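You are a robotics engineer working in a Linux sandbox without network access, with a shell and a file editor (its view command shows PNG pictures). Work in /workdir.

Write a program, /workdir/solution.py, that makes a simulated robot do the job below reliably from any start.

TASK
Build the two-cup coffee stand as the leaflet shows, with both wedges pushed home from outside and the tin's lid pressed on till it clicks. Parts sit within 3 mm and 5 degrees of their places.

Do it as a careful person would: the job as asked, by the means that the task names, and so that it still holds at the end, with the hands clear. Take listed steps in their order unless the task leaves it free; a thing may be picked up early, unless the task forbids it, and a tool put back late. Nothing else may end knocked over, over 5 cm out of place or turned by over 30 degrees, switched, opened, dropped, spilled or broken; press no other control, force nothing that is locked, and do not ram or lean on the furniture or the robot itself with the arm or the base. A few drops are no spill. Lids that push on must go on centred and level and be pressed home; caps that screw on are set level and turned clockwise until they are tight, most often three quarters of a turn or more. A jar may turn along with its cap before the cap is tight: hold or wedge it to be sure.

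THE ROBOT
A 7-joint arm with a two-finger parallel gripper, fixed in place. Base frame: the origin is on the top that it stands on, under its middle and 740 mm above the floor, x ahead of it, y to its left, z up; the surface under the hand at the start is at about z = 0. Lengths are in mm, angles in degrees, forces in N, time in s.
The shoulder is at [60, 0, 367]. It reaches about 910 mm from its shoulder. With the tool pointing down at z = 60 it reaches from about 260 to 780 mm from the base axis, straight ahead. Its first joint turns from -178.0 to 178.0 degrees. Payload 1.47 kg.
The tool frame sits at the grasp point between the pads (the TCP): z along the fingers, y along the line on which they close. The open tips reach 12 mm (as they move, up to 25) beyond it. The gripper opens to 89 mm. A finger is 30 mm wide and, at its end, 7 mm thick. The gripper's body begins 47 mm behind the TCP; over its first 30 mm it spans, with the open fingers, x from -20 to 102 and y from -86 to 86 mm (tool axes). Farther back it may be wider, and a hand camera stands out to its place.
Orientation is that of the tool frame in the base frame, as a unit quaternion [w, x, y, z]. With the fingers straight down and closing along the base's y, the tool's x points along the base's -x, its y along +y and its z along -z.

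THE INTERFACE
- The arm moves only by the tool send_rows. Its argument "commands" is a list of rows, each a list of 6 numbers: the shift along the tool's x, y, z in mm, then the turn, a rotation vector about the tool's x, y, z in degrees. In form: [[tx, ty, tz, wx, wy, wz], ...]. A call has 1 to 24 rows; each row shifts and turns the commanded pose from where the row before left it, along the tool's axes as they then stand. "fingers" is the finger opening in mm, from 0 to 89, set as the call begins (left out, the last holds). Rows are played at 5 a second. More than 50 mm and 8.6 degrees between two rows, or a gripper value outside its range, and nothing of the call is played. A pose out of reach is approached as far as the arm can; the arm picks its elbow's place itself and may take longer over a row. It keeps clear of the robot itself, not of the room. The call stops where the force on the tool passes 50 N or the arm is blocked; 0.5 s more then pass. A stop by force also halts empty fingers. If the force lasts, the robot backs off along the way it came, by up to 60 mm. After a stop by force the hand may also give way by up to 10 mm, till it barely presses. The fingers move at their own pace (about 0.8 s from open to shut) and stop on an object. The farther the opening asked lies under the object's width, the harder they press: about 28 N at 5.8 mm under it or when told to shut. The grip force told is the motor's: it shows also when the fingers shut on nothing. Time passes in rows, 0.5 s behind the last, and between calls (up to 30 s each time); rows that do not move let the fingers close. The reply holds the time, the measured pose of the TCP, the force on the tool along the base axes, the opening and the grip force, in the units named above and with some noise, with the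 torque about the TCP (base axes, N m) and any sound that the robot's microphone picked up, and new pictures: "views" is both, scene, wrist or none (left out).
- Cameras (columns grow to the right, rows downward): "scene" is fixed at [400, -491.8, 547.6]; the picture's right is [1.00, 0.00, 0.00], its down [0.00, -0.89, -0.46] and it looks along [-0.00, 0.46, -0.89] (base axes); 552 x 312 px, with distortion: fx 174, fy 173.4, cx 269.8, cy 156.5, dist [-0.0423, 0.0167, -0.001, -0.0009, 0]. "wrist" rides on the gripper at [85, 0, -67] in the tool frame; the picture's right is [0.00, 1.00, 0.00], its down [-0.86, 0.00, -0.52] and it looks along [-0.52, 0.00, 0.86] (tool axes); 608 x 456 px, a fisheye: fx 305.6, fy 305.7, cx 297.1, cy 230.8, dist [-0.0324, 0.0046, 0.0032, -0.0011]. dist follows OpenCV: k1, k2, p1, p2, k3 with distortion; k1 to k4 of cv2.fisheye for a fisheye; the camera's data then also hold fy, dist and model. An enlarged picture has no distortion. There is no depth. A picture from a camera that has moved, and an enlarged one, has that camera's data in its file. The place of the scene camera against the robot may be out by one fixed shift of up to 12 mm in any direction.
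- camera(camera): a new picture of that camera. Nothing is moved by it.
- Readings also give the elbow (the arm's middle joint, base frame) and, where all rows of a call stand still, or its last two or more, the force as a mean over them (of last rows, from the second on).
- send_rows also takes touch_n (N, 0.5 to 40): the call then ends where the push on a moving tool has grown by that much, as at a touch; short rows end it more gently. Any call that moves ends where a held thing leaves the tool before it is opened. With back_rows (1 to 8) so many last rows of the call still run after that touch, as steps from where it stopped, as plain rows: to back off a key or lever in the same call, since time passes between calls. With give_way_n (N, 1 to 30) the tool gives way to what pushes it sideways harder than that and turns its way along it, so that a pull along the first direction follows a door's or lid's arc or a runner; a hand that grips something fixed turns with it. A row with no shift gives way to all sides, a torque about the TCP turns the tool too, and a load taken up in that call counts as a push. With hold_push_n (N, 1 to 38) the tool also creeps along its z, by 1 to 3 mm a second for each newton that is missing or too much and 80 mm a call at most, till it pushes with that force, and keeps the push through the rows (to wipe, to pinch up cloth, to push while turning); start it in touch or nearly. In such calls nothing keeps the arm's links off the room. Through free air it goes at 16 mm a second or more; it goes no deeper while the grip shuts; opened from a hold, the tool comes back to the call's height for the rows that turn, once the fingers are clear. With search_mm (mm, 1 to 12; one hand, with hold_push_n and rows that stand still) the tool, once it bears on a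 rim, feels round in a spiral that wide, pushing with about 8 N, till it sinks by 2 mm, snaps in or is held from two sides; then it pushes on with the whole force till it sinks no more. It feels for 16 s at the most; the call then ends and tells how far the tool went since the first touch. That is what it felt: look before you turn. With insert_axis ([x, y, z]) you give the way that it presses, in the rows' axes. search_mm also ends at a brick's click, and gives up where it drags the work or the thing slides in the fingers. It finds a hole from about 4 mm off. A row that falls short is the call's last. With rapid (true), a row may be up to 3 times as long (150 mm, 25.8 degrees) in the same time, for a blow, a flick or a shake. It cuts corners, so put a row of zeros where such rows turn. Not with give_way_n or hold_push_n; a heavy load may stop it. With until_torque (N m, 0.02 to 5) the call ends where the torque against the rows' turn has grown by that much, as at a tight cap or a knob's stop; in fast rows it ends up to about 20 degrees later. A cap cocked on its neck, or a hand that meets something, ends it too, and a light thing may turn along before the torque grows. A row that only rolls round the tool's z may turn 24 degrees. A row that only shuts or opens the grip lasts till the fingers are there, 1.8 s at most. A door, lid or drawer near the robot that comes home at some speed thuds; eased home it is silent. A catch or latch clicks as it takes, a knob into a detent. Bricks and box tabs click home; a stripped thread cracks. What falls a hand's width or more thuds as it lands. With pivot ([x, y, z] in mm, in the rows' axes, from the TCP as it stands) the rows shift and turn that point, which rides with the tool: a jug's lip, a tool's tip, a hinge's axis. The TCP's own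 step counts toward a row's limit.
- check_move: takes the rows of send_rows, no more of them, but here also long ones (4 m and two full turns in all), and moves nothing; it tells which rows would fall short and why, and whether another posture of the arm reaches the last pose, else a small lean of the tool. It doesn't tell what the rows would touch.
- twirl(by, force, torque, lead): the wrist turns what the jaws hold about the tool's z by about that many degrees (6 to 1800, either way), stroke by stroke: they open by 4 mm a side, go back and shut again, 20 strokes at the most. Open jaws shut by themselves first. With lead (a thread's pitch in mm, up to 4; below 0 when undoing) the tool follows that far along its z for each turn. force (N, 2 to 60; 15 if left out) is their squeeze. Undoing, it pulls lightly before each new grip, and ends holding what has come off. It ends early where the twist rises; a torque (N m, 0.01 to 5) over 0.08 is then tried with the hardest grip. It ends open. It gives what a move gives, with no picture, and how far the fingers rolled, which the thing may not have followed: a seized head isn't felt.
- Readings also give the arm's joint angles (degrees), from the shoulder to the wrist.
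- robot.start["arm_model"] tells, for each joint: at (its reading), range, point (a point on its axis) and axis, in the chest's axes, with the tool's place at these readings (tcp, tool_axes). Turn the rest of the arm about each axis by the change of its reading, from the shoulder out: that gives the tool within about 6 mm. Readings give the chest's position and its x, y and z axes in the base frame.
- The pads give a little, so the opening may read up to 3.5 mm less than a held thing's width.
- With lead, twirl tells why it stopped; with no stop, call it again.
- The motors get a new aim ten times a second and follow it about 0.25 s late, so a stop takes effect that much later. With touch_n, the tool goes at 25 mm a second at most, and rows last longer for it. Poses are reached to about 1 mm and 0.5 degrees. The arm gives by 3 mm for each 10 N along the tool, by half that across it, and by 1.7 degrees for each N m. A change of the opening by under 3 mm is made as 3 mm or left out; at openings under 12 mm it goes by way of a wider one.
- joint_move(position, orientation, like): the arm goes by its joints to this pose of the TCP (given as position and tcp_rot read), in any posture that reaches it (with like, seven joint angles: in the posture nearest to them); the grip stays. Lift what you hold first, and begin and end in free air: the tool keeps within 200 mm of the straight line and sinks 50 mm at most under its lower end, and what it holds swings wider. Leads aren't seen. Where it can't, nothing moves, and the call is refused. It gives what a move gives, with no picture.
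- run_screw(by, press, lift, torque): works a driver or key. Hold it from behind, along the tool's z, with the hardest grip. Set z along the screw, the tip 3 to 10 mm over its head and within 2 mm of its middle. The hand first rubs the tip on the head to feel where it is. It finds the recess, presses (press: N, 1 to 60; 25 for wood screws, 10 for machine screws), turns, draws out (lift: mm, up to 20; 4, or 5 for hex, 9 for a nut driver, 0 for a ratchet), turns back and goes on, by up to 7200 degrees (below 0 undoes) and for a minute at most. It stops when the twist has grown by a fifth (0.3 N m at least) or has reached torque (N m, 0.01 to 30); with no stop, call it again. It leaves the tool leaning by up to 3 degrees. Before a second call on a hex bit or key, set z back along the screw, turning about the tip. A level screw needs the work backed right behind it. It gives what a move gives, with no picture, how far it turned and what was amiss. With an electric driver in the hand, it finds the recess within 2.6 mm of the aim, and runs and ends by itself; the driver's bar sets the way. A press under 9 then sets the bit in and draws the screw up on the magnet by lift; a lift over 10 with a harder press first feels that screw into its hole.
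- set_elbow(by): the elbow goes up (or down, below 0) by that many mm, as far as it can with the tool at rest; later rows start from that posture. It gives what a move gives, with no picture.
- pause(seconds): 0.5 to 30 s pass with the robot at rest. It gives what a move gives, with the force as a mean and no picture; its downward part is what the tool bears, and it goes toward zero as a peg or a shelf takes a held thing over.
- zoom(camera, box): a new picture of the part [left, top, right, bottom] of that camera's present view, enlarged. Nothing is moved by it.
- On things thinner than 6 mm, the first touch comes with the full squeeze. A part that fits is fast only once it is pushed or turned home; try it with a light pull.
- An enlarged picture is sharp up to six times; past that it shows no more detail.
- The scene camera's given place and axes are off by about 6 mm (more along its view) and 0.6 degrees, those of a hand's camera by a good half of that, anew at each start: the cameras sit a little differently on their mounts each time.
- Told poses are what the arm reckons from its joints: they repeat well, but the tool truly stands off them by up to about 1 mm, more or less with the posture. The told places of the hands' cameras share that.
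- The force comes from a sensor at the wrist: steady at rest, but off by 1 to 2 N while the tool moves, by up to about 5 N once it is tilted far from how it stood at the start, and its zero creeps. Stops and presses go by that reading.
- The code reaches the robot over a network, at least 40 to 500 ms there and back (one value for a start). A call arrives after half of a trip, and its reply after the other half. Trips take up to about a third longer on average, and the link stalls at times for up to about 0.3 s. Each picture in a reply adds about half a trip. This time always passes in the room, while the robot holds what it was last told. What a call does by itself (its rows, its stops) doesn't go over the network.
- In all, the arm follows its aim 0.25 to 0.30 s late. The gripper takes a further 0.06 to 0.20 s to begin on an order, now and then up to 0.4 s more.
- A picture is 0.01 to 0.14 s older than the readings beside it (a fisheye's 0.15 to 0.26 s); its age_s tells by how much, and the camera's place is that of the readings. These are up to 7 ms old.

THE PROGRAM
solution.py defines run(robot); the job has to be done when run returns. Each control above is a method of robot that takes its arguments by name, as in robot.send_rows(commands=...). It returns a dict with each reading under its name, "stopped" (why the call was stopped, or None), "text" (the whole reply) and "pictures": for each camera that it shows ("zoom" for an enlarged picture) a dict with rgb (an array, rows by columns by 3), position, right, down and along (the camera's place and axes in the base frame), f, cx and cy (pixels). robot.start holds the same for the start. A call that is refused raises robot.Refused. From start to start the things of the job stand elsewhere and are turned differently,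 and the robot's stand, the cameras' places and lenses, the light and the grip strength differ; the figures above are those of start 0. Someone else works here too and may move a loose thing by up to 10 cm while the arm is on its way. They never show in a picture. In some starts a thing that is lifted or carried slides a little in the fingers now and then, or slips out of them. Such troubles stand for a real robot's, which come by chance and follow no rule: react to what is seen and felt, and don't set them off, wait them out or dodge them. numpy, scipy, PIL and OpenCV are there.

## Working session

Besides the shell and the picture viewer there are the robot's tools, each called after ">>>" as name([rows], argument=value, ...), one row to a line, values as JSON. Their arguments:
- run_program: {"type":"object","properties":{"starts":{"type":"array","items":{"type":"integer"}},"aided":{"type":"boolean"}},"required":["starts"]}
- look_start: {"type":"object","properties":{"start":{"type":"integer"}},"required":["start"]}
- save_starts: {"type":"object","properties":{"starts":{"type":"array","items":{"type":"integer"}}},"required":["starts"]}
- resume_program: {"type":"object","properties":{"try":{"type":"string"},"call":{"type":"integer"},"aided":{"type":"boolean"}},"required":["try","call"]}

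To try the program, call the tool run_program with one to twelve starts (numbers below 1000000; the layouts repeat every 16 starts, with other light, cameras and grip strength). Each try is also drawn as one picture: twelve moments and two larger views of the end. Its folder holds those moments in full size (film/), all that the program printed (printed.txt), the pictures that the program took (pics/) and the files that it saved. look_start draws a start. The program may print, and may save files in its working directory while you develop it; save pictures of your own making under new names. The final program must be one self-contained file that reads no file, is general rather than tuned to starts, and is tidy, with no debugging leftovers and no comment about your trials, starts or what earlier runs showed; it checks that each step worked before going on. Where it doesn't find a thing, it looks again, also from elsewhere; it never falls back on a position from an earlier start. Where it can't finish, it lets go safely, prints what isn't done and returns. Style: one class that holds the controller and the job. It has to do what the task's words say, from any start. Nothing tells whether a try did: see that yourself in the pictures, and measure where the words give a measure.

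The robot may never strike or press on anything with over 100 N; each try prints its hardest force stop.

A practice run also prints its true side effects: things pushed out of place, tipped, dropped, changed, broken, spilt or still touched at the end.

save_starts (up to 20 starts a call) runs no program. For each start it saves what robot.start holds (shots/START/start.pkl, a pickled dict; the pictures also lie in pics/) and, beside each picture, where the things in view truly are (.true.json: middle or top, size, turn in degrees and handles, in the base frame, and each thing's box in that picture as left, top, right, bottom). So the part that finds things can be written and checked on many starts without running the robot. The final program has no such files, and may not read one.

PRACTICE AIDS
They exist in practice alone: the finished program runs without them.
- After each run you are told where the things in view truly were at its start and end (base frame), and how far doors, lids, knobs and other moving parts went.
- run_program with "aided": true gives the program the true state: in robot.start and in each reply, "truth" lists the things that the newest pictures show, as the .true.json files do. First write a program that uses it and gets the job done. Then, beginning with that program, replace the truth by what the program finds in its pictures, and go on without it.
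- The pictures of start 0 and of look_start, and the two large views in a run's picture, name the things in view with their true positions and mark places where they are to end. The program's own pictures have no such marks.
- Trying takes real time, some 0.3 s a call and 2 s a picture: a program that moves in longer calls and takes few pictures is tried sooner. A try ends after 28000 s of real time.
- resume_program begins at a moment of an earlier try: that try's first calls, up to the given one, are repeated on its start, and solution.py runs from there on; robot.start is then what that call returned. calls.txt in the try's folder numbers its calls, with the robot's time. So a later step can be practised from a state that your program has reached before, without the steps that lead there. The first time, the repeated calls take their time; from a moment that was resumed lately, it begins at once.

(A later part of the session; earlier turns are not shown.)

```bash
cd /workdir && cat src/d_job.py
```

```text
    # ------------------------------------------------------------ planning

    def hover(self, T):
        """The pose from which the hand comes down to T."""
        return self.within_reach(T @ pose(z=-85))

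    def grip_room(self, grip, T, others, opening=None):
        """The room that the hand has at the tool pose T and on its way there; below 0 where it cannot get there."""
        opened, shut = hand_shape(opening or grip.opening), hand_shape(grip.width)
        if lowest(shut, T) < 1 or apply(T, opened.pieces[-3])[:, 2].min() < 8:
            return -1
        room = self.room(opened, T, others)
        if room < 0 or self.posture(T) is None or self.posture(T @ pose(z=-25)) is None:
            return -1
        hover = self.hover(T)
        if hover is None:
            return -1
        for shape, at in [(shut, T), (opened, T @ pose(z=-25))] + [(opened, raised(hover, by)) for by in (0, 70, 140)]:
            if room > 0:
                room = self.room(shape, at, others, room)
        return room

    def strain(self, T):
        """A cost for a wrist that is wound far round."""
        joints = self.posture(T)
        return np.inf if joints is None else max(0, abs(joints[6]) - 60) / 25

    def spin_for(self, part, grip):
        """The turn about its own axis that a part is best put in with, or None if the hand has no room there."""
        options, seat, fit = [], self.base.T @ part.place, FITS[part.kind]
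        for spin in range(0, 360, 30) if part.kind in ROUND else (0,):
            T = raised(seat, fit.drop) @ pose(yaw=spin) @ grip.T
            over = raised(T, fit.depth + 45)
            if part.kind == "wedge":
                T, over = shifted(T, -14 * seat[:3, 0]), shifted(over, -46 * seat[:3, 0])
            room = self.grip_room(grip, T, self.others(part), grip.width + 6)
            if room > 0.3 and self.posture(over) is not None:
                options.append((self.strain(T) - min(room, 12), spin))
        return min(options)[1] if options else None

    def choose_grip(self, part, refused):
        """The best grip for a part where it lies now; its spin is None if the part has to be set down again."""
        best, least = None, np.inf
        for grip in grips_for(part.kind, part.T):
            if grip.cost >= least:
                break
            if grip.number in refused or not fits_round(part.kind, grip):
                continue
            room = self.grip_room(grip, part.T @ grip.T, self.others(part))
            if room < 1:
                continue
            cost, grip.spin = grip.cost + 2 * max(0, 10 - room) + self.strain(part.T @ grip.T), None
            if cost < least and grip.final and part.place is not None:
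                grip.spin = self.spin_for(part, grip)
                cost += 30 * (grip.spin is None)
            if cost < least and grip.spin is None:
                cost += way_down(part.shape, part.T, grip)[1]
            if cost < least:
                best, least = grip, cost
        if best is None:
            raise RuntimeError(f"the hand has no room to take the {part.kind}")
        return best

    def final_grips(self, part, T):
        """The grips that take a part which lies like T straight to its place."""
        return [grip for grip in grips_for(part.kind, T)
                if grip.final and (not grip.lean or tilt_of(T) > 45) and fits_round(part.kind, grip)
                and (part.place is None or part.kind in ROUND or self.spin_for(part, grip) is not None)]

    def with_stand(self, part):
        """The other things, and those that the finished stand will add."""
        return self.others(part) + [self.thing(kind, self.base.T @ place) for kind, place in STEPS]

    @staticmethod
    def spots(area, near, inner=230):
        """Points of an area of the table that are within easy reach, the nearest to a point first."""
        spots = grid(range(-300, 700, 20), range(-800, 800, 20), 0)
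        reach = norm((spots - SHOULDER)[:, :2], axis=1)
        spots = spots[(depth_outside(spots, area) < 0) & (reach > inner) & (reach < 620), :2]
        return spots[np.argsort(norm(spots - near[:2], axis=1))]

    def free_spot(self, part, grip, origin):
        """A pose on the table, near the origin, where a part can be put with this grip and taken again with a better."""
        others, crowd, dragged = self.others(part), self.with_stand(part), part.kind == "board"
        attitude = way_down(part.shape, origin, grip)[0]
        finals = self.final_grips(part, grounded(part.shape, attitude))
        spots = self.spots(self.table, origin[:3, 3]) if dragged else self.spots(self.field, origin[:3, 3], 400)
        turns = (0, 10, -10, 20, -20) if dragged else sorted(range(-150, 181, 30), key=abs)
        for wanted in (8, 3) if dragged else (45, 25, 12):
            for spot in spots:
                for turn in turns:
                    T = pose(*spot, 0, turn) @ attitude
                    if self.room(part.shape, T, crowd, wanted) < wanted:
                        if part.shape.radius > 60:
                            continue
                        break
                    if dragged and min(self.room(part.shape, between(origin, T, share), others) for share in (.3, .6)) < 2:
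                        continue
                    if self.grip_room(grip, T @ grip.T, others) > min(wanted, 10) - 2 and (not finals or any(
                            self.grip_room(final, T @ final.T, crowd) > min(wanted, 20) - 2 for final in finals)):
                        return T
        raise RuntimeError(f"there is no free spot for the {part.kind}")

    # ------------------------------------------------------------ taking

    def pick(self, part):
        """Takes a part and lifts it clear."""
        refused, just_found = set(), False
        for _ in range(8):
            grip, planned = self.choose_grip(part, refused), part.T
            self.fingers(grip.opening)
            self.travel(self.hover(part.T @ grip.T))
            if not (self.measure(part, self.close_up(part, 14), reach=8, turns=TURNS.get(part.kind, (0,))) or just_found):
                self.find_again(part, apply(part.T, part.shape.middle))
                just_found = apart(part.shape, part.T, planned) < 4
                continue
            if apart(part.shape, part.T, planned) > 6:
                continue
            hover, T = self.aim, part.T @ grip.T
            if not self.feasible(rows_along(hover, T @ pose(z=-25), 20) + rows_along(T @ pose(z=-25), T, 13)):
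                refused.add(grip.number)
                continue
            there = self.move(T @ pose(z=-25), touch=4) and self.move(T, touch=4)
            if there and self.grasp(part, grip, just_found):
                self.lift(part)
                return
            self.fingers(grip.opening)
            self.move(T @ pose(z=min(-25, (inv(T) @ self.aim)[2, 3])))
            self.move(hover)
            self.look_round(part)
            just_found = apart(part.shape, part.T, planned) < 4
            if just_found and not there:
                refused.add(grip.number)
        raise RuntimeError(f"the {part.kind} could not be taken")

    def look_round(self, part):
        """Measures a part and its loose neighbours anew."""
        near = apply(part.T, part.shape.middle)
        self.find_again(part, near)
        for other in self.others(part):
            middle = apply(other.T, other.shape.middle)
            if other.kind in LOOSE and other.seat is None and norm(middle - near) < 160 and not self.confirm(other):
                self.find_again(other, middle)

    def grasp(self, part, grip, just_found):
        """Shuts the fingers on the part if it is still between them."""
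        planned = part.T
        seen = self.measure(part, self.close_up(part), spread=(1, 1, 0, 0, 0, 1), least=0.33)
        if not (seen or just_found) or apart(part.shape, part.T, planned) > 2.5:
            return False
        self.fingers(0)
        if not grip.width - 5.5 < self.width < grip.width + 2.5:
            return False
        in_hand = inv(self.tool) @ part.T
        in_hand[1, 3] -= (in_hand @ grip.T)[1, 3]
        in_hand = in_hand @ grip.aligned
        self.held, part.seat = Record(part=part, T=in_hand, width=self.width, grip=grip, origin=part.T), None
        return True

    def lift(self, part):
        """Draws the held part out of where it stands, and backs away along the fingers."""
        if part.kind == "board" and self.held.grip.spin is None:
            self.go(raised(self.aim, 8), pace=4)
            return
        in_slot = lowest(part.shape, part.T) > 2
        self.go(raised(self.aim, FITS[part.kind].depth + 10) if in_slot else self.aim @ pose(z=-25), touch=20, pace=8)
        self.go(self.within_reach(self.aim @ pose(z=-60)), pace=25)

    def measure_held(self):
        """Measures how the part sits in the fingers, where it may have slid or swung; gives how well it showed."""
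        part, grip = self.held.part, self.held.grip
        view = self.close_up(part, 20)
        expected, pads = view.tool @ self.held.T, view.tool @ pose(z=tip_reach(grip.width) - 8, roll=90)
        part.T, best = self.fit(part, expected, [view], pads, (0.5, 0.5, 0.3, 0.2, 0.3, 0.3))
        first = best
        if best < 0.85:
            seeds = [turned(expected, pads, turn) for turn in (1.5, -1.5, *range(-21, 22, 3)) if turn]
            seeds += [expected @ pose(yaw=turn) for turn in range(-16, 17, 4) if turn and part.kind == "cup"]
            for start in self.search(part, view, [expected], pads, 25) + self.search(part, view, seeds, pads, 16):
                T, score = self.fit(part, start, [view], pads, (1, 1, 0.3, 0.2, 0.3, 0.7))
                change = T @ inv(expected)
                slide = apply(change, pads[:3, 3]) - pads[:3, 3]
                score -= 0.04 + 0.008 * (norm([*slide[:2], max(0, slide[2])]) + norm(untwist(change)[3:]))
                if score > max(best, 0.35):
                    part.T, best = T, score
        self.last_fit = Record(T=part.T, share=best, first=first, view=view, expected=expected, pads=pads)
        self.held.T = inv(view.tool) @ part.T
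        return best

    def over_bare_table(self, goal):
        """The tool's pose, moved sideways till the camera has nothing but the table behind the held part."""
        part, others = self.held.part, self.others(self.held.part)
        eye, middle = apply(goal, self.mount[:3, 3]), apply(goal @ self.held.T, part.shape.middle)
        behind = eye + (middle - eye) * eye[2] / max(eye[2] - middle[2], 1)
        for wanted in (60, 40, 25):
            for spot in self.spots(self.table, behind):
                T = shifted(goal, np.r_[spot, 0] - behind * [1, 1, 0])
                if (self.room(SHAPES["dish"], pose(*spot), others, wanted) >= wanted and self.posture(T) is not None
                        and self.room(hand_shape(40), T, others) > 20 < self.room(part.shape, T @ self.held.T, others)):
                    return T
        return goal

    def release(self):
        """Lets go, and takes the hand back along the fingers."""
        grip, self.held = self.held.grip, None
        self.fingers(grip.width + 7)
        self.go(self.aim @ pose(z=-25), pace=12)
        self.fingers(grip.opening)
        self.go(self.within_reach(self.aim @ pose(z=-55)))

    def fetch(self, part):
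        """Sets the held part down at a free spot, more upright if it had fallen over."""
        origin = self.held.origin
        spot = self.free_spot(part, self.held.grip, origin)
        if part.kind == "board":
            self.go(raised(spot, 8) @ inv(self.held.T), touch=10)
        else:
            self.travel(self.hover(spot @ inv(self.held.T)))
            self.measure_held()
            self.go(spot @ inv(self.held.T) @ pose(z=-25), touch=4)
        self.set_down(spot)
        if tilt_of(origin) > 10:
            self.find_again(part, apply(part.T, part.shape.middle), stood=False)

    def set_down(self, T):
        """Lowers the held part till it stands at about this pose, and lets go."""
        part, goal = self.held.part, T @ inv(self.held.T)
        if self.move(raised(goal, 5), touch=4):
            self.move(raised(goal, -3), touch=3, pace=1.5)
        part.T = shifted(T, (part.T - T)[:3, 3] * [1, 1, 0])
        self.release()

    # ------------------------------------------------------------ putting in

    def holder(self, kind, place):
        """The thing on the stand that takes a kind at a place."""
        parts = [thing for thing in self.things if thing.kind == HOLDERS.get(kind) and thing.place is not None]
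        return min(parts, key=lambda part: norm((part.place - place)[:3, 3]), default=self.base)

    def seat_of(self, part):
        """Where a part has to go, measured on what it goes into."""
        nominal, holder = self.base.T @ part.place, self.holder(part.kind, part.place)
        if part.kind in ("rail", "board"):
            return nominal
        view = self.snap(nominal[:3, 3], 85 if holder is self.base else 60)
        self.measure(holder, view, spread=(1, 1, 0, 0, 0, 0.1), frame=nominal, least=0.33)
        if holder is self.base:
            return self.base.T @ part.place
        seat = holder.T @ inv(holder.place) @ part.place
        if holder.kind in ROUND:
            return shifted(nominal, (seat - nominal)[:3, 3] * ([0.5, 0.5, 1] if part.kind in WITH_PLAY else 1))
        return seat

    def bring(self, over, low):
        """Measures the held part in the fingers and carries it by the pose over to the pose low."""
        self.travel(over @ inv(self.held.T))
        if self.held.part.kind == "upright" or self.measure_held() < 0.6:
            self.travel(self.over_bare_table(self.aim))
            self.measure_held()
            self.travel(over @ inv(self.held.T))
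        self.go(low @ inv(self.held.T), touch=4)

    def put(self, part):
        """Carries the held part to its seat, feels it in and presses it home."""
        fit, spin = FITS[part.kind], pose(yaw=self.held.grip.spin)
        seat = self.base.T @ part.place @ spin
        self.bring(raised(seat, fit.depth + 45), raised(seat, fit.depth + 14))
        seat = self.seat_of(part) @ spin
        self.sounds = []
        self.feel_in(part, seat)
        if part.kind in WITH_PLAY:
            self.move(shifted(self.aim, [*(seat - part.T)[:2, 3], 1.5]))
        self.press(part, seat)
        part.T, part.seat, part.tries = seat, seat, part.tries + 1
        self.release()

    def feel_in(self, part, seat):
        """Lowers the held part; where it catches on a rim, lifts it a little and tries beside that."""
        fit = FITS[part.kind]
        goal, level, steps = seat @ inv(self.held.T), fit.depth, (9, 6, 4, 2)
        for beside in SEARCH:
            for height in steps:
                self.go(raised(goal, level + height), touch=6)
                miss = apply(seat, [*beside, fit.lead]) - apply(part.T, [0, 0, fit.lead])
                goal = shifted(goal, 0.6 * miss * [1, 1, 0])
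            self.move(raised(goal, -2), touch=4, pace=2 if level < 20 else 3.5)
            level, steps = (part.T - seat)[2, 3], (2.5, 1.5)
            if level < fit.inside:
                return
        raise RuntimeError(f"the {part.kind} does not go in")

    def press(self, part, seat):
        """Presses the held part home; the arm gives way, so it is sent some way deeper than the seat."""
        fit = FITS[part.kind]
        self.move(raised(self.aim, (seat - part.T)[2, 3] - 0.5 * fit.push - 3), touch=fit.push, pace=1 + fit.push / 30)
        if (part.T - seat)[2, 3] > 3.5 + fit.drop or part.kind == "lid" and "snap" not in self.sounds:
            raise RuntimeError(f"the {part.kind} does not go home")

    def put_wedge(self, part):
        """Slides the held wedge into its hole from outside, as far as it goes freely."""
        seat = self.base.T @ part.place
        self.bring(seat @ pose(-46, 0, 50), seat @ pose(-46, 0, 12))
        seat = self.seat_of(part)
        for beside in (0, 1.5, -1.5, 3, -3):
            self.go(seat @ pose(-43, beside, 1.2) @ inv(self.held.T), touch=4)
            self.move(seat @ pose(-14, beside, 1.2) @ inv(self.held.T), touch=3, pace=2.5)
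            if (inv(seat) @ part.T)[0, 3] > -27:
                part.seat = seat
                self.release()
                return
        raise RuntimeError("the wedge does not go in")

    def squeeze_home(self, part, seat):
        """Squeezes a wedge home against its tenon, since a plain push would slide the whole stand.

        The hand leans, so that the outer finger pushes low on the head while the inner one clears the wedge's tip.
        """
        def astride(opening, lean, slack=0):
            sine, cosine = np.sin(np.radians(lean)), np.cos(np.radians(lean))
            height = max(4, 14 - opening * sine)
            outer_tip = pose(18 + slack - (opening - (23.5 - height) * sine) / cosine, 0, height, pitch=-lean)
            return seat @ outer_tip @ pose(opening / 2) @ attitude @ pose(z=-tip_reach(opening))

        def squeeze(lean, home):
            widths, under = [np.inf] * 3, 7
            while self.width > home + 0.8 and widths[-3] - self.width > 0.7:
                widths.append(self.width)
                goal = astride(max(self.width - 3.5, home), lean)
                self.send(rows_along(self.aim, goal, 40) + [[0.0] * 6], fingers=self.width - under)
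                self.aim, under = goal, min(12, under + 2 * (widths[-1] - self.width < 1.5))

        attitude = min(pointing_down(90), pointing_down(-90), key=lambda T: self.strain(raised(seat @ T, 30)))
        self.fingers(80)
        self.travel(raised(astride(80, 11, 4), 55))
        self.go(astride(80, 11, 4), touch=4)
        self.go(astride(80, 11, 1))
        for _ in range(3):
            squeeze(11, 36.5)
            self.fingers(self.width + 6)
            self.go(astride(self.width, 0, 2))
            squeeze(0, 34)
            self.fingers(0)
            home = self.width < 34.8
            self.fingers(self.width + 12)
            if home:
                break
            self.go(astride(self.width, 11, 2))
        part.T, part.seat, part.tries = seat, seat, part.tries + 1
        self.go(raised(self.aim, 65))

    def seated(self, part):
        """Looks whether a part sits in its seat; more loosely for those that their slots leave no choice."""
        turns = (0,) if part.kind in ROUND else (0, 4, -4)
        if not self.measure(part, self.close_up(part, 12), 8, turns, (2, 2, 1, 2, 2, 2)):
            raise RuntimeError(f"the {part.kind} is not seen in its place")
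        turn = untwist(inv(part.seat) @ part.T)[3:] if part.kind not in ROUND else tilt_of(part.T)
        slack = 2 if part.kind in ("upright", "rail", "board", "lid") or part.tries > 2 else 1
        self.report(part)
        return apart(part.shape, part.T, part.seat) < 2.5 * slack and norm(turn) < 3.5 * slack

    # ------------------------------------------------------------ the job

    def persist(self, part, attempt):
        """Repeats an attempt on a part till it gives True, and gets over the troubles on the way."""
        troubles, recovered = [], True
        for _ in range(16):
            try:
                if not recovered:
                    self.recover(part, troubles[-1])
                recovered = True
                if attempt(part):
                    return
            except RuntimeError as trouble:
                troubles, recovered = troubles + [trouble], False
                if len(troubles) > 5:
                    raise
        raise RuntimeError(f"the {part.kind} does not stay in its place")

    def recover(self, part, trouble):
        """Backs away after a trouble, and looks for the part if it is no longer in the hand."""
        print(f"Trying again, since {trouble}.")
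        self.aim = lost_at = self.tool
        clear = self.within_reach(raised(self.aim, 50))
        if clear is not None:
            self.move(clear, touch=15)
        if not self.held:
            self.find_again(part, apply(lost_at, [0, 0, 30]))

    def advance(self, part):
        """Takes a part a step nearer to its place; True once it is seen to sit there."""
        if not self.held:
            if part.seat is not None and self.seated(part):
                return True
            seat = self.base.T @ part.place if part.seat is None else part.seat
            off = apply(inv(seat), part.T[:3, 3])
            if part.kind == "wedge" and -34 < off[0] < 5 and norm(off[1:]) < 6:
                self.squeeze_home(part, seat)
                return False
            self.pick(part)
        if self.held.grip.spin is None:
            self.fetch(part)
        elif part.kind == "wedge":
            self.put_wedge(part)
        else:
            self.put(part)
        return False

    def clear_away(self, part):
        """Takes a part away if the growing stand would leave the hand no room to take it; True once it has room."""
        if not self.held:
            if any(self.grip_room(grip, part.T @ grip.T, self.with_stand(part)) > 8 for grip in self.final_grips(part, part.T)):
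                return True
            self.pick(part)
        self.fetch(part)
        return tilt_of(part.T) < 10

    def verify(self, part):
        """Looks whether a part is still in its place, and puts it back if not."""
        was = part.T
        if not self.confirm(part):
            self.find_again(part, apply(was, part.shape.middle))
        if apart(part.shape, part.T, was) > 6:
            self.persist(part, self.advance)
        else:
            part.T = was

    def install(self, kind, place):
        """Takes the nearest part of a kind to a place, once that which is to hold it is seen to be there."""
        holder = self.holder(kind, place)
        if holder.kind in ROUND:
            self.verify(holder)
        parts = [thing for thing in self.things if thing.kind == kind and thing.place is None]
        part = min(parts, key=lambda thing: norm((thing.T - self.base.T @ place)[:2, 3]))
        part.place = place
        self.persist(part, self.advance)

    def clear_wedges(self):
        for wedge in [thing for thing in self.things if thing.kind == "wedge"]:
            self.persist(wedge, self.clear_away)

    def review(self):
        """Looks once more at the parts that only stand in the stand."""
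        for part in [thing for thing in self.things if thing.kind in ("cup", "scoop", "lid", "crest", "sock")]:
            self.verify(part)

    def withdraw(self):
        """Puts a part that is still held back where it was taken, and lifts the hand clear."""
        self.aim = self.tool
        if self.held:
            origin = self.held.origin
            self.travel(raised(origin, FITS[self.held.part.kind].depth + 20) @ inv(self.held.T))
            self.set_down(origin)
        self.go(self.within_reach(raised(self.aim, max(0, 300 + self.hang(self.aim) - self.aim[2, 3]))), touch=15)

    def build(self):
        to_do = list(STEPS)
        try:
            self.survey()
            while to_do:
                if len(to_do) == len(STEPS) - 2:
                    self.clear_wedges()
                self.install(*to_do[0])
                to_do.pop(0)
            self.review()
        except (RuntimeError, self.robot.Refused) as trouble:
            print(f"Not done, since {trouble}. Still to put in: {', '.join(kind for kind, _ in to_do) or 'that part'}.")
            try:
                self.withdraw()
            except (RuntimeError, self.robot.Refused) as trouble:
                print(f"The hand stays where it is, since {trouble}.")
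```

```bash
cd /workdir && cat src/dev.py src/dev_run.py src/z_run.py
```

```text
import pickle, os, time, traceback, builtins
LOG = open("log.txt", "w", buffering=1)
def print(*a, **k): builtins.print(*a, file=LOG)
np.set_printoptions(precision=2, suppress=True, linewidth=220)
NAMES = {"dish": "drip dish", "cup": "enamel cup", "upright": "stand upright", "wedge": "locking wedge", "collar": "brass collar",
         "sock": "flannel coffee sock", "rail": "name rail", "board": "stand top board", "crest": "painted crest", "scoop": "wooden coffee scoop"}


def six(T):
    return np.r_[T[:3, 3], Rotation.from_matrix(T[:3, :3]).as_euler("ZYX", degrees=True)]


class Spy:
    def __init__(s, robot):
        s.r = robot; s.start = robot.start; s.Refused = robot.Refused; s.n = RESUME[1] if RESUME else 0; s.truth = None

    def __getattr__(s, name):
        def call(**k):
            if WATCH and name == "send_rows": k["views"] = "scene"
            try: rep = getattr(s.r, name)(**k)
            except s.Refused as e:
                print("   REFUSED", name, str(e)[:150], np.round(k.get("position", 0)), np.round(k.get("like", 0))); raise
            finally: s.n += 1
            if rep.get("truth") and rep.get("pictures"): s.truth = rep["truth"]
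            extra = {a: b for a, b in rep.items() if a not in ("stopped", "text", "t", "position", "tcp_rot", "force", "moment", "gripper_width", "finger_force", "joint angles", "elbow", "chest position", "chest axes", "pictures", "truth", "mean force", "joints allow a turn about the tool's z of")}
            if name == "check_move":
                if "short" in rep["text"]: print("   check:", rep["text"][:250], list(rep))
            elif "position" in rep and (VERBOSE or rep["stopped"] or extra or "hold_push_n" in k):
                opts = {a: b for a, b in k.items() if a in ("touch_n", "hold_push_n", "search_mm", "fingers")}
                print(f"   #{s.n} t{rep['t']} {name[:5]} {opts} p{rep['position']} F{rep['force']} w{rep['gripper_width']}/{rep['finger_force']} q{np.round(rep['joint angles']).astype(int).tolist()}", (rep["stopped"] or "")[:75], {a: b for a, b in extra.items() if not a.startswith("stopped")} or "")
            if WATCH and name == "send_rows": print("      watch", rep["t"], rep["position"], [(t["centre"], t["tilt"]) for t in rep["truth"] if WATCH in t["name"]])
            return rep
        return call


class Dev(CoffeeStand):
    count = 0

    def snap(self, *a, **k):
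        v = super().snap(*a, **k)
        self.count += 1; v.number = self.count
        if SAVE:
            d = dict(vars(v)); d.pop("log"); d.pop("colours", 0); d["lens"] = {a: b for a, b in v.lens.items() if a != "rgb"}
            d["rgb"] = cv2.imencode(".jpg", v.rgb[..., ::-1], [cv2.IMWRITE_JPEG_QUALITY, 97, cv2.IMWRITE_JPEG_SAMPLING_FACTOR, cv2.IMWRITE_JPEG_SAMPLING_FACTOR_444])[1]
            d["things"] = [(t.kind, t.T, t.place) for t in self.things]; d["held"] = bool(self.held); d["truth"] = self.robot.truth
            pickle.dump(d, open(f"v{self.count:03d}.pkl", "wb"))
        return v

    def true(self, part, T):
        """error of the bbox centre against the nearest true thing of that kind"""
        name = NAMES.get(part.kind, part.kind)
        L = [t for t in self.robot.truth or [] if t["name"].endswith(name) or t["name"].split()[-1] == part.kind]
        if not L: return ""
        c = apply(T, part.shape.middle); t = min(L, key=lambda t: norm(t["centre"] - c))
        return f" TRUE{(t['centre'] - c).round(1)} y{'' if part.kind in ROUND else round(wrap(t['yaw'] + (0 if part.kind == 'wedge' else 90) - yaw_of(T)))} t{t['tilt']}/{tilt_of(T):.0f}"

    def draw(self, part, view, was, T, ok, share, **extra):
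        if SAVE:
            im = np.ascontiguousarray((255 * (view.rgb / 255.) ** 0.7).astype(np.uint8)[..., ::-1])
            P = outline(part.shape, T, view, self.blockers(part, view))[0]
            for uv in project(view.lens, view.camera, apply(T, P)):
                cv2.circle(im, tuple(int(x * 16) for x in uv), 14, (0, 255, 0) if ok else (255, 0, 255), -1, cv2.LINE_AA, 4)
            cv2.putText(im, f"v{view.number} {part.kind} {share:.2f}", (5, 22), 0, 0.7, (0, 255, 255), 2)
            cv2.imwrite(f"f{view.number:03d}{part.kind}.jpg", im)
            pickle.dump(dict(kind=part.kind, was=was, T=T, index=[t is part for t in self.things].index(True), **extra), open(f"f{view.number:03d}{part.kind}.pkl", "wb"))

    def measure(self, part, view, *a, **k):
        was = part.T
        ok = super().measure(part, view, *a, **k)
        T = self.last_fit.T
        print(f" v{view.number} {part.kind} {'ok' if ok else 'MISS'} {self.last_fit.share:.2f} at {six(T).round(1)} d {untwist(inv(was) @ T).round(1)}{self.true(part, T)}")
        self.draw(part, view, was, T, ok, self.last_fit.share, a=a, k=k)
        return ok

    def measure_held(self):
        r = super().measure_held(); L, part = self.last_fit, self.held.part
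        print(f" v{L.view.number} held {part.kind} {L.first:.2f} {r:.2f} at {six(L.T).round(1)} d {untwist(inv(L.pads) @ L.T @ inv(L.expected) @ L.pads).round(1)}{self.true(part, L.T)}")
        self.draw(part, L.view, L.expected, L.T, True, r, grip=self.held.grip)
        return r

    def choose_grip(self, part, *a, **k):
        g = super().choose_grip(part, *a, **k)
        print(f" grip {part.kind} #{g.number} lean {g.lean} yaw {wrap(yaw_of(part.T @ g.T) + 180):.0f} spin {g.spin} room {self.grip_room(g, part.T @ g.T, self.others(part)):.1f}")
        return g

    def free_spot(self, part, *a):
        t = time.process_time(); T = super().free_spot(part, *a); print(" spot", six(T), round(time.process_time() - t, 1)); return T

    def calibrate(self):
        was = six(self.base.T); ok = super().calibrate(); print(" cal", self.camera_error, six(self.base.T), round(self.last_fit.share, 2), "from", was); return ok

    def press(self, *a, **k):
        if self.held: print("  before press", six(inv(a[1]) @ self.held.part.T))
        r = super().press(*a, **k)
        
        if self.held: print("  after press", six(inv(a[1]) @ self.held.part.T))
        return r

    def checkpoint(self, name):
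        state = {a: b for a, b in vars(self).items() if a not in ("robot", "reply", "fisheye")}
        shapes = [t.shape for t in self.things]
        for t in self.things: t.shape = None
        pickle.dump(state, open(f"state{self.robot.n}.pkl", "wb"))
        for t, s in zip(self.things, shapes): t.shape = s
        print(f"== {name}: call {self.robot.n} t {self.reply['t']} cpu {time.process_time():.0f}")

    def find_again(self, part):
        print("FIND AGAIN", part.kind, six(part.T)); super().find_again(part); print("FOUND", six(part.T))

    def report(self, part, off):
        print("  SEATED", part.kind, off, "nominal", untwist(inv(self.base.T @ part.place) @ part.T)[:3], [x for x in self.sounds if x])

    def squeeze_home(self, *a):
        global VERBOSE
        was, VERBOSE = VERBOSE, 1
        try: super().squeeze_home(*a)
        finally: VERBOSE = was

    def recover(self, part, trouble):
        print("TROUBLE", self.robot.n, self.reply["t"], trouble, "|", self.reply["text"][:300].replace("\n", " "))
        builtins.print("trouble", self.robot.n, str(trouble)[:70])
        super().recover(part, trouble)

    def build(self):
        if RESUME:
            vars(self).update(pickle.loads(STATE))
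            for t in self.things: t.shape = SHAPES[t.kind]
        else:
            self.survey(); self.next = 0
            for t in self.things[1:]: print("  thing", t.kind, np.r_[apply(t.T, t.shape.middle), yaw_of(t.T)].round(1))
        todo = [(k, p) for k, p in STEPS[:2]] + [("clear", None)] + STEPS[2:]
        while self.next < min(len(todo), STOP):
            kind, place = todo[self.next]
            self.fingers(self.width)
            self.checkpoint(f"{self.next} {kind}")
            if kind == "clear": self.clear_wedges()
            else: self.install(kind, place)
            self.next += 1
        self.fingers(self.width)
        self.checkpoint("end")


def run(robot):
    spy = Spy(robot)
    if RESUME:
        spy.start = dict(robot.start, pictures={"wrist": dict(LENS, rgb=np.zeros((456, 608, 3), np.uint8))})
    d = Dev(spy)
    try: d.build()
    except Exception as e:
        print(traceback.format_exc()); builtins.print("FAILED at", getattr(d, "next", None), spy.n, repr(e)[:150])


def run(robot):
    CoffeeStand(robot).build()
```

```bash
cd /workdir && cat src/b_vision.py src/b2_colour.py; cat log.sh; cat offline.py; cat ed.py; wc src/dev.py src/dev_run.py
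```

```text
# ---------------------------------------------------------------- pictures

def camera_pose(picture):
    T = np.eye(4)
    T[:3, :3] = Rotation.from_matrix(np.c_[picture["right"], picture["down"], picture["along"]]).as_matrix()
    T[:3, 3] = picture["position"]
    return T


def project(lens, camera, points):
    """The pixels of points, through the fisheye or in an enlarged picture."""
    local = (np.asarray(points, float) - camera[:3, 3]) @ camera[:3, :3]
    flat, depth = local[..., :2], local[..., 2:]
    if lens.get("model") == "fisheye":
        angle = np.arctan2(norm(flat, axis=-1, keepdims=True), depth)
        flat = unit(flat) * angle * np.polyval([*lens["dist"][::-1], 1], angle ** 2)
    else:
        flat = flat / np.maximum(depth, 1)
    return flat * [lens["f"], lens.get("fy", lens["f"])] + [lens["cx"], lens["cy"]]


def inside(view, pixels, border=5):
    return ((pixels > border) & (pixels < np.array(view.rgb.shape[1::-1]) - 1 - border)).all(-1)


def sample(image, pixels):
    pixels = pixels.astype(np.float32)
    return cv2.remap(image, pixels[..., 0], pixels[..., 1], cv2.INTER_LINEAR, borderMode=cv2.BORDER_REPLICATE)


def outline(shape, T, view, blockers):
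    """The edge points of a shape that the view shows, and the directions across and along the edges."""
    eye = apply(inv(T), view.camera[:3, 3])
    sight = unit(eye - shape.points)
    facing, other = (sight * shape.face).sum(1), (sight * shape.other_face).sum(1)
    crease = (facing > 0) & (other > 0) & ((shape.face * shape.other_face).sum(1) < 0.6)
    across = np.cross(shape.along, sight)
    seen = np.flatnonzero(np.where(shape.rim, facing > 0.05, (facing * other < 0) | crease)
                          & (norm(across, axis=1) > 0.2) & (apply(T, shape.points)[:, 2] > -0.5)
                          & inside(view, project(view.lens, view.camera, apply(T, shape.points))))
    for planes in shape.planes:
        seen = seen[~hidden(shape.points[seen], eye, planes, -0.15)]
    for blocker, B, margin in blockers:
        points, eye = apply(inv(B) @ T, shape.points[seen]), apply(inv(B), view.camera[:3, 3])
        near = np.flatnonzero(norm(np.cross(unit(points - eye), blocker.middle - eye), axis=1) < blocker.radius + margin)
        covered = np.zeros(len(seen), bool)
        for planes in blocker.planes if len(near) else ():
            covered[near] |= hidden(points[near], eye, planes, margin)
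        seen = seen[~covered]
    return shape.points[seen], unit(across[seen]), shape.along[seen]


def levers(points, across, frame):
    """How far each edge point goes across its edge, for a unit of each of a frame's six ways to move."""
    return np.hstack([across @ frame[:3, :3], np.radians(np.cross(points - frame[:3, 3], across)) @ frame[:3, :3]])


def edge_offsets(view, points, across, along, doubt):
    """How far across each edge point the likeliest edge of the picture lies, and how strong that is."""
    step = 0.1
    offsets = np.arange(-2.5 * doubt - 0.5, 2.5 * doubt + 0.51, step)
    lines = points[:, None] + offsets[:, None] * across[:, None]
    colours = np.mean([sample(view.log, project(view.lens, view.camera, lines + side * along[:, None]))
                       for side in (-0.5, 0, 0.5)], axis=0)
    blur = max(0.12, 0.7 * np.median(norm(points - view.camera[:3, 3], axis=1)) / view.lens["f"]) / step
    slope = gaussian_filter1d(colours, blur, axis=1, order=1) * blur * 2.5
    light = slope.mean(2)
    strength = np.sqrt(light ** 2 + 3 * ((slope - light[..., None]) ** 2).sum(2))
    middle = strength[:, 1:-1]
    peak = (middle > strength[:, :-2]) & (middle >= strength[:, 2:]) & (middle > 0.025)
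    score = peak * middle / (middle + 0.1) * np.exp(-0.5 * (offsets[1:-1] / doubt) ** 2)
    best = score.argmax(1) + 1
    before, top, after = (strength[np.arange(len(best)), best + i] for i in (-1, 0, 1))
    between_steps = np.clip(0.5 * (before - after) / (before - 2 * top + after - 1e-9), -0.5, 0.5)
    return offsets[best] + step * between_steps, top * peak.any(1)


def evenly(slopes):
    """Weights for edge points, so that the few which alone pin a way to move count for more."""
    leverage = (slopes @ inv(slopes.T @ slopes + 0.1 * np.eye(slopes.shape[1])) * slopes).sum(1)
    return 0.5 / len(slopes) + 0.5 * leverage / leverage.sum()


def edge_maps(view, pixel_size):
    """For eight directions, how clear an edge runs across it near each pixel; and the maps' scale."""
    scale = min(1.0, pixel_size / 0.5)
    image = cv2.GaussianBlur(cv2.resize(view.log, None, fx=scale, fy=scale, interpolation=cv2.INTER_AREA), (0, 0), 0.8)
    light = image.mean(2, keepdims=True)
    image = np.dstack([light, 1.7 * (image - light)])
    dx, dy = cv2.Sobel(image, -1, 1, 0) / 3, cv2.Sobel(image, -1, 0, 1) / 3
    slopes = [norm(np.float32(np.cos(a)) * dx + np.float32(np.sin(a)) * dy, axis=2) for a in np.arange(8) * np.pi / 8]
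    maps = []
    for i in range(8):
        strength = np.maximum(slopes[i] - slopes[(i + 4) % 8] - 0.015, 0)
        maps.append(cv2.GaussianBlur(cv2.dilate(strength / (strength + 0.07), np.ones((3, 3))), (0, 0), 1))
    return np.array(maps), scale


# ---------------------------------------------------------------- colours

def grid(xs, ys, z):
    return np.array([(x, y, z) for x in xs for y in ys], float)


def border(x0, x1, y0, y1, z):
    return np.vstack([grid(np.linspace(x0, x1, 2 + int(x1 - x0) // 10), (y0, y1), z),
                      grid((x0, x1), np.linspace(y0, y1, 2 + int(y1 - y0) // 10), z)])


def discs(radii, z, middles=((0, 0),)):
    return np.vstack([ring(radius, z, x, y, 24) for radius in radii for x, y in middles])


CELL = 2.5
CELLS = np.stack(np.meshgrid(np.arange(-150, 750, CELL), np.arange(-900, 700, CELL), indexing="ij"), -1)
RESTS_AT = {"base": BASE_TOP, "full parts rack": 12, "full sock rack": 110}
SOCK_HOLES = ((0, -43), (0, 43))
COLOURS = {"dish": "white", "cup": "blue", "tin": "red", "scoop": "yellow", "lid": "yellow", "upright": "red",
           "rail": "green", "board": "red", "wedge": "yellow", "crest": "yellow", "collar": "yellow", "sock": "white"}

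# How a kind looks from above: a colour, how much it counts for or against the kind, and level points to test it at.
LOOKS = {
    "base": [("red", 0.5, border(-63, 63, -160, 160, BASE_TOP)), ("red", 0.4, border(-30, 0, -120, 120, BASE_TOP)),
             ("red", -0.8, border(-72, 72, -170, 170, BASE_TOP)),
             ("dark", 0.2, grid((14, 22, 30), (-68, -62, 132, 138), BASE_TOP))],
    "board": [("red", 1, border(-53, 53, -125, 125, 14)), ("red", -0.7, border(-63, 63, -135, 135, 14)),
              ("red", -0.5, discs((10, 20), 14, ((-15.5, -45), (-15.5, 45))))],
    "dish": [("white", 1, discs((10, 20, 27), 8)), ("white", -1, discs((41,), 8))],
    "cup": [("blue", 0.7, discs((26.5,), 57)), ("blue", 0.4, grid((-35, -40, -45), (0,), 44)),
            ("blue", -0.6, discs((8, 16), 57)), ("blue", -0.3, grid((-39, -45), (-9, 9), 44))],
    "tin": [("red", 1, discs((25.5,), 61)), ("red", -1, discs((8, 16), 61)), ("red", -0.3, discs((34,), 61))],
    "lid": [("yellow", 1, discs((8, 16, 24), 10)), ("yellow", -1, discs((34,), 10))],
    "collar": [("yellow", 1, discs((26.5,), 21)), ("yellow", -1, discs((7, 14), 21)), ("yellow", -0.5, discs((36,), 21))],
    "wedge": [("yellow", 0.6, grid(range(2, 33, 5), (-2, 2), 8)), ("yellow", 0.4, grid((-12, -4), (-4, 4), 21)),
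              ("yellow", -1.5, border(-24, 43, -15, 15, 10))],
    "full parts rack": [("green", 0.6, grid((0,), range(-120, 121, 10), 55)),
                        ("green", -0.4, grid((-14, 14), range(-120, 121, 10), 55)),
                        ("green", -0.3, grid((0,), (-140, -134, 134, 140), 55)),
                        ("yellow", 0.3, grid((70,), range(-70, -9, 10), 55)), ("yellow", 0.2, border(15, 95, -135, -5, 21))],
    "full sock rack": [("white", 0.6, discs((23,), 114, SOCK_HOLES)), ("white", -0.6, discs((8, 34), 114, SOCK_HOLES)),
                       ("yellow", 0.3, border(-30, 30, -95, 95, 110)),
                       ("yellow", 0.2, grid(range(-75, -44, 6), (-43, 43), 119))],
}


def colour_maps(rgb):
    """How much each pixel of a whole picture has of each colour, judged against the table's grey."""
    image = np.log(rgb.astype(np.float32) + 8)
    middle = image[20:300:4, 100:-100:4].reshape(-1, 3)
    greyest = middle[np.ptp(middle, axis=1) - 0.3 * np.minimum(middle[:, 1], 4.6) < -1.05]
    image -= np.median(greyest if len(greyest) else middle, axis=0)
    light = image[..., 1]
    red, blue = image[..., 0] - light, image[..., 2] - light
    hue, strength = np.degrees(np.arctan2(blue, red)), np.hypot(red, blue)

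    def rising(value, low, high):
        return np.clip((value - low) / (high - low), 0, 1)

    def tint(middle, width, full):
        return np.exp(-(wrap(hue - middle) / width) ** 4) * rising(strength, 0.4 * full, full)

    return {"red": tint(-12, 25, 0.35), "yellow": tint(-65, 20, 0.3), "blue": tint(110, 40, 0.18),
            "green": tint(-165, 30, 0.3), "dark": rising(-light, 0.9, 1.4),
            "white": tint(-30, 45, 0.045) * rising(light, -0.05, 0.15) * rising(-strength, -0.32, -0.22)}


def open_pixels(view, things):
    """Where a whole picture shows neither the hand nor one of the things."""
    def paint_out(shape, T):
        for piece in shape.pieces:
            pixels = project(view.lens, view.camera, apply(T, piece))
            cv2.fillConvexPoly(mask, cv2.convexHull(pixels.round().astype(np.int32)), 0)

    mask = np.zeros(view.rgb.shape[:2], np.float32)
    cv2.circle(mask, (round(view.lens["cx"]), round(view.lens["cy"])), round(0.96 * view.lens["f"]), 1, -1)
    paint_out(hand_shape(round(view.width), False), view.tool)
    mask = cv2.erode(mask, np.ones((15, 15)))
    for thing in things:
        paint_out(thing.shape, thing.T)
    return mask


def colour_layer(views, masks, colour, z):
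    """How much of a colour the views show at a height over each cell of the table; steep views count most."""
    points, total, weights = np.dstack([CELLS, np.full(CELLS.shape[:2], z)]), 0, 0
    for view, mask in zip(views, masks):
        pixels = project(view.lens, view.camera, points)
        weight = sample(mask, pixels) * inside(view, pixels, 2) * unit(view.camera[:3, 3] - points)[..., 2] ** 6
        total, weights = total + weight * sample(view.colours[colour], pixels), weights + weight
    return (total / (weights + 0.01)).astype(np.float32)


def likely_poses(kind, views, known):
    """Where whole pictures show the colours of a kind, apart from the known things; the likeliest pose first."""
    masks = [open_pixels(view, known) for view in views]
    looks = [(colour_layer(views, masks, colour, points[0, 2]), weight, points) for colour, weight, points in LOOKS[kind]]
    half = int(max(norm(points[:, :2], axis=1).max() for _, _, points in looks) / CELL) + 1

    def score_map(yaw):
        scores = 0
        for layer, weight, points in looks:
            kernel = np.zeros((2 * half + 1, 2 * half + 1), np.float32)
            cells = np.round(apply(pose(yaw=yaw), points)[:, :2] / CELL).astype(int) + half
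            np.add.at(kernel, tuple(cells.T), weight / len(points))
            scores = scores + cv2.filter2D(layer, -1, kernel, borderType=cv2.BORDER_CONSTANT)
        return scores

    def misfit(place):
        T = pose(*(place[:2] - CELLS[0, 0]), yaw=place[2])
        return -sum(weight * sample(layer, apply(T, points)[None, :, 1::-1] / CELL).mean() for layer, weight, points in looks)

    best, yaws = np.zeros((2, *CELLS.shape[:2]))
    for yaw in (0,) if kind in ROUND else range(0, 360, 6 if half > 40 else 12):
        scores = score_map(yaw)
        yaws[scores > best] = yaw
        best = np.maximum(best, scores)
    for _ in range(4):
        cell = np.unravel_index(best.argmax(), best.shape)
        if best[cell] < 0.45:
            return
        place = np.r_[CELLS[cell], yaws[cell]]
        best[norm(CELLS - place[:2], axis=2) < 0.7 * CELL * half] = 0
        place = minimize(misfit, place, method="Nelder-Mead",
                         options={"initial_simplex": place + 2 * np.eye(4, 3, -1), "xatol": 0.2, "fatol": 1e-3}).x
        yield pose(*place[:2], RESTS_AT.get(kind, 0), place[2])


def patches(kind, views, known):
    """Where whole pictures show a patch of a kind's colour that is no known thing, on the table or on a flat thing."""
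    shape, found = SHAPES[kind], []
    height = min(apply(rest, shape.middle)[2] for rest in rests(kind))
    for support in [None] + [thing for thing in known if thing.kind in ("base", "board", "parts rack", "sock rack")]:
        level = highest(support.shape, support.T) if support else 0
        masks = [open_pixels(view, [thing for thing in known if highest(thing.shape, thing.T) > level + 1]) for view in views]
        layer = np.uint8(colour_layer(views, masks, COLOURS[kind], level + height) > 0.4)
        layer = cv2.morphologyEx(cv2.morphologyEx(layer, cv2.MORPH_OPEN, np.ones((2, 2))), cv2.MORPH_CLOSE, np.ones((5, 5)))
        count, labels = cv2.connectedComponents(layer)
        for label in range(1, count):
            cells = CELLS[labels == label]
            middle, radius = cv2.minEnclosingCircle(cells.astype(np.float32))
            point = np.r_[middle, level]
            borne = not support or depth_outside(apply(inv(support.T), [point - [0, 0, 2]]), support.shape.planes[0]) < 0
            if borne and len(cells) * CELL ** 2 > 4 * shape.radius and 0.3 < radius / shape.radius < 1.6:
                found.append((point, height))
    return found
#!/bin/bash
# log.sh RUN START [width]
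cut -c1-${3:-200} /workdir/runs/$(printf %03d $1)_start$2/log.txt | sed 's/stopped in row \([0-9]*\): the force on the tool changed by as much as was asked; th\?/TOUCH\1/'
import sys,time,glob,json,pickle,os
src=''.join(open(f'/workdir/src/{f}').read() for f in ('a_geometry.py','b_vision.py','b2_colour.py','c_class.py','d_job.py'))
open('/workdir/tmp/core.py','w').write(src); sys.path.insert(0,'/workdir/tmp')
from core import *
import tools
np.set_printoptions(precision=2,suppress=True,linewidth=200)
def six(T): return np.r_[T[:3, 3], Rotation.from_matrix(T[:3, :3]).as_euler("ZYX", degrees=True)]
def layout(s):
    c=CoffeeStand(Record(start=tools.load(s))); L=100*(s==5); F={}
    for f in glob.glob(f'/workdir/shots/{s}/pics/*.true.json'):
        for t in json.load(open(f))['things']: F[(t['name'],tuple(t['centre']))]=t
    c.base=c.thing('base',pose(315,-250+L,BASE_TOP)); c.things.append(c.base)
    c.things+=[c.thing("parts rack",pose(375,95+L,12)),c.thing("sock rack",pose(460,-585+L,110))]
    c.surroundings.append(c.thing("leaflet and wall",c.things[1].T)); c.clutter=120; c.calibrated=True
    for t in F.values():
        kind=[k for k in SHAPES if t["name"].split()[-1]==k]
        if not kind or kind[0]=='base': continue
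        kind=kind[0]; T=pose(*t["centre"][:2],0,t["yaw"]+(0 if kind=="wedge" else 90))@pose(*(-SHAPES[kind].middle*[1,1,0]))
        T[2,3]={"scoop":5,"upright":22.5,"rail":12,"crest":24.5,"sock":110}.get(kind,0)
        c.things.append(c.thing(kind,T))
    c.map_table(); return c
def take(c,part,out,once=False):
    for _ in range(5):
        try:
            t=time.time(); g=c.choose_grip(part,set()); room=c.grip_room(g,part.T@g.T,c.others(part))
            if g.spin is None:
                T=c.free_spot(part,g,part.T); z=lowest(part.shape,T)
                if tilt_of(part.T)>10:
                    rest=max(rests(part.kind),key=lambda R:R[2,:3]@T[2,:3] if part.kind not in ROUND else -abs(tilt_of(R)-tilt_of(T)))
                    if tilt_of(rest)<5: rest=grounded(part.shape,pose(yaw=yaw_of(T))); t0=tilt_of(T); T=shifted(rest,np.r_[T[:2,3],0])
                    else: t0=tilt_of(T); T=shifted(grounded(part.shape,T),np.r_[T[:2,3],0])
                    out.append(f'<tilt {t0:.0f} drop {z:.0f}>')
                part.T=T; out.append(f'{part.kind}[#{g.number} l{g.lean} r{room:.0f}->{part.T[0,3]:.0f},{part.T[1,3]:.0f} {time.time()-t:.0f}s]')
                if once: return True
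            else:
                if g.lean or room<8 or (g.number and part.kind not in ROUND): out.append(f'{part.kind}(#{g.number} l{g.lean} r{room:.0f})')
                part.T=c.base.T@part.place; return True
        except RuntimeError as e:
            out.append(f'!!{e} {part.T[:2,3].round()}'); break
    else: out.append('!!loop')
    if not once: part.T=c.base.T@part.place
def simulate(c,upto=99):
    out=[]
    for n,(kind,place) in enumerate(STEPS[:upto]):
        if n==2:
            for w in [t for t in c.things if t.kind=='wedge']:
                if not any(c.grip_room(g,w.T@g.T,c.with_stand(w))>8 for g in c.final_grips(w,w.T)): take(c,w,out,True)
        parts=[t for t in c.things if t.kind==kind and t.place is None]
        if not parts: c.things.append(c.thing(kind,c.base.T@place)); c.things[-1].place=place; continue
        part=min(parts,key=lambda t:norm((t.T-c.base.T@place)[:2,3])); part.place=place; take(c,part,out)
    return ' '.join(out)
if __name__=='__main__':
    for s in range(16):
        t=time.time(); print(s,simulate(layout(s)),f'{time.time()-t:.0f}s',flush=True)
def sub(path, old, new, count=1):
    path='/workdir/src/'+path
    s=open(path).read(); assert s.count(old)>=1, (path, old); open(path,'w').write(s.replace(old,new) if count==0 else s.replace(old,new,count))
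def cut(path, start, end, new):
    path='/workdir/src/'+path
    s=open(path).read(); i=s.index(start); j=s.index(end,i) if end else len(s); open(path,'w').write(s[:i]+new+s[j:])
A,B,B2,C,D='a_geometry.py','b_vision.py','b2_colour.py','c_class.py','d_job.py'
 107  719 6514 src/dev.py
  45  163 1840 src/dev_run.py
 152  882 8354 total
```

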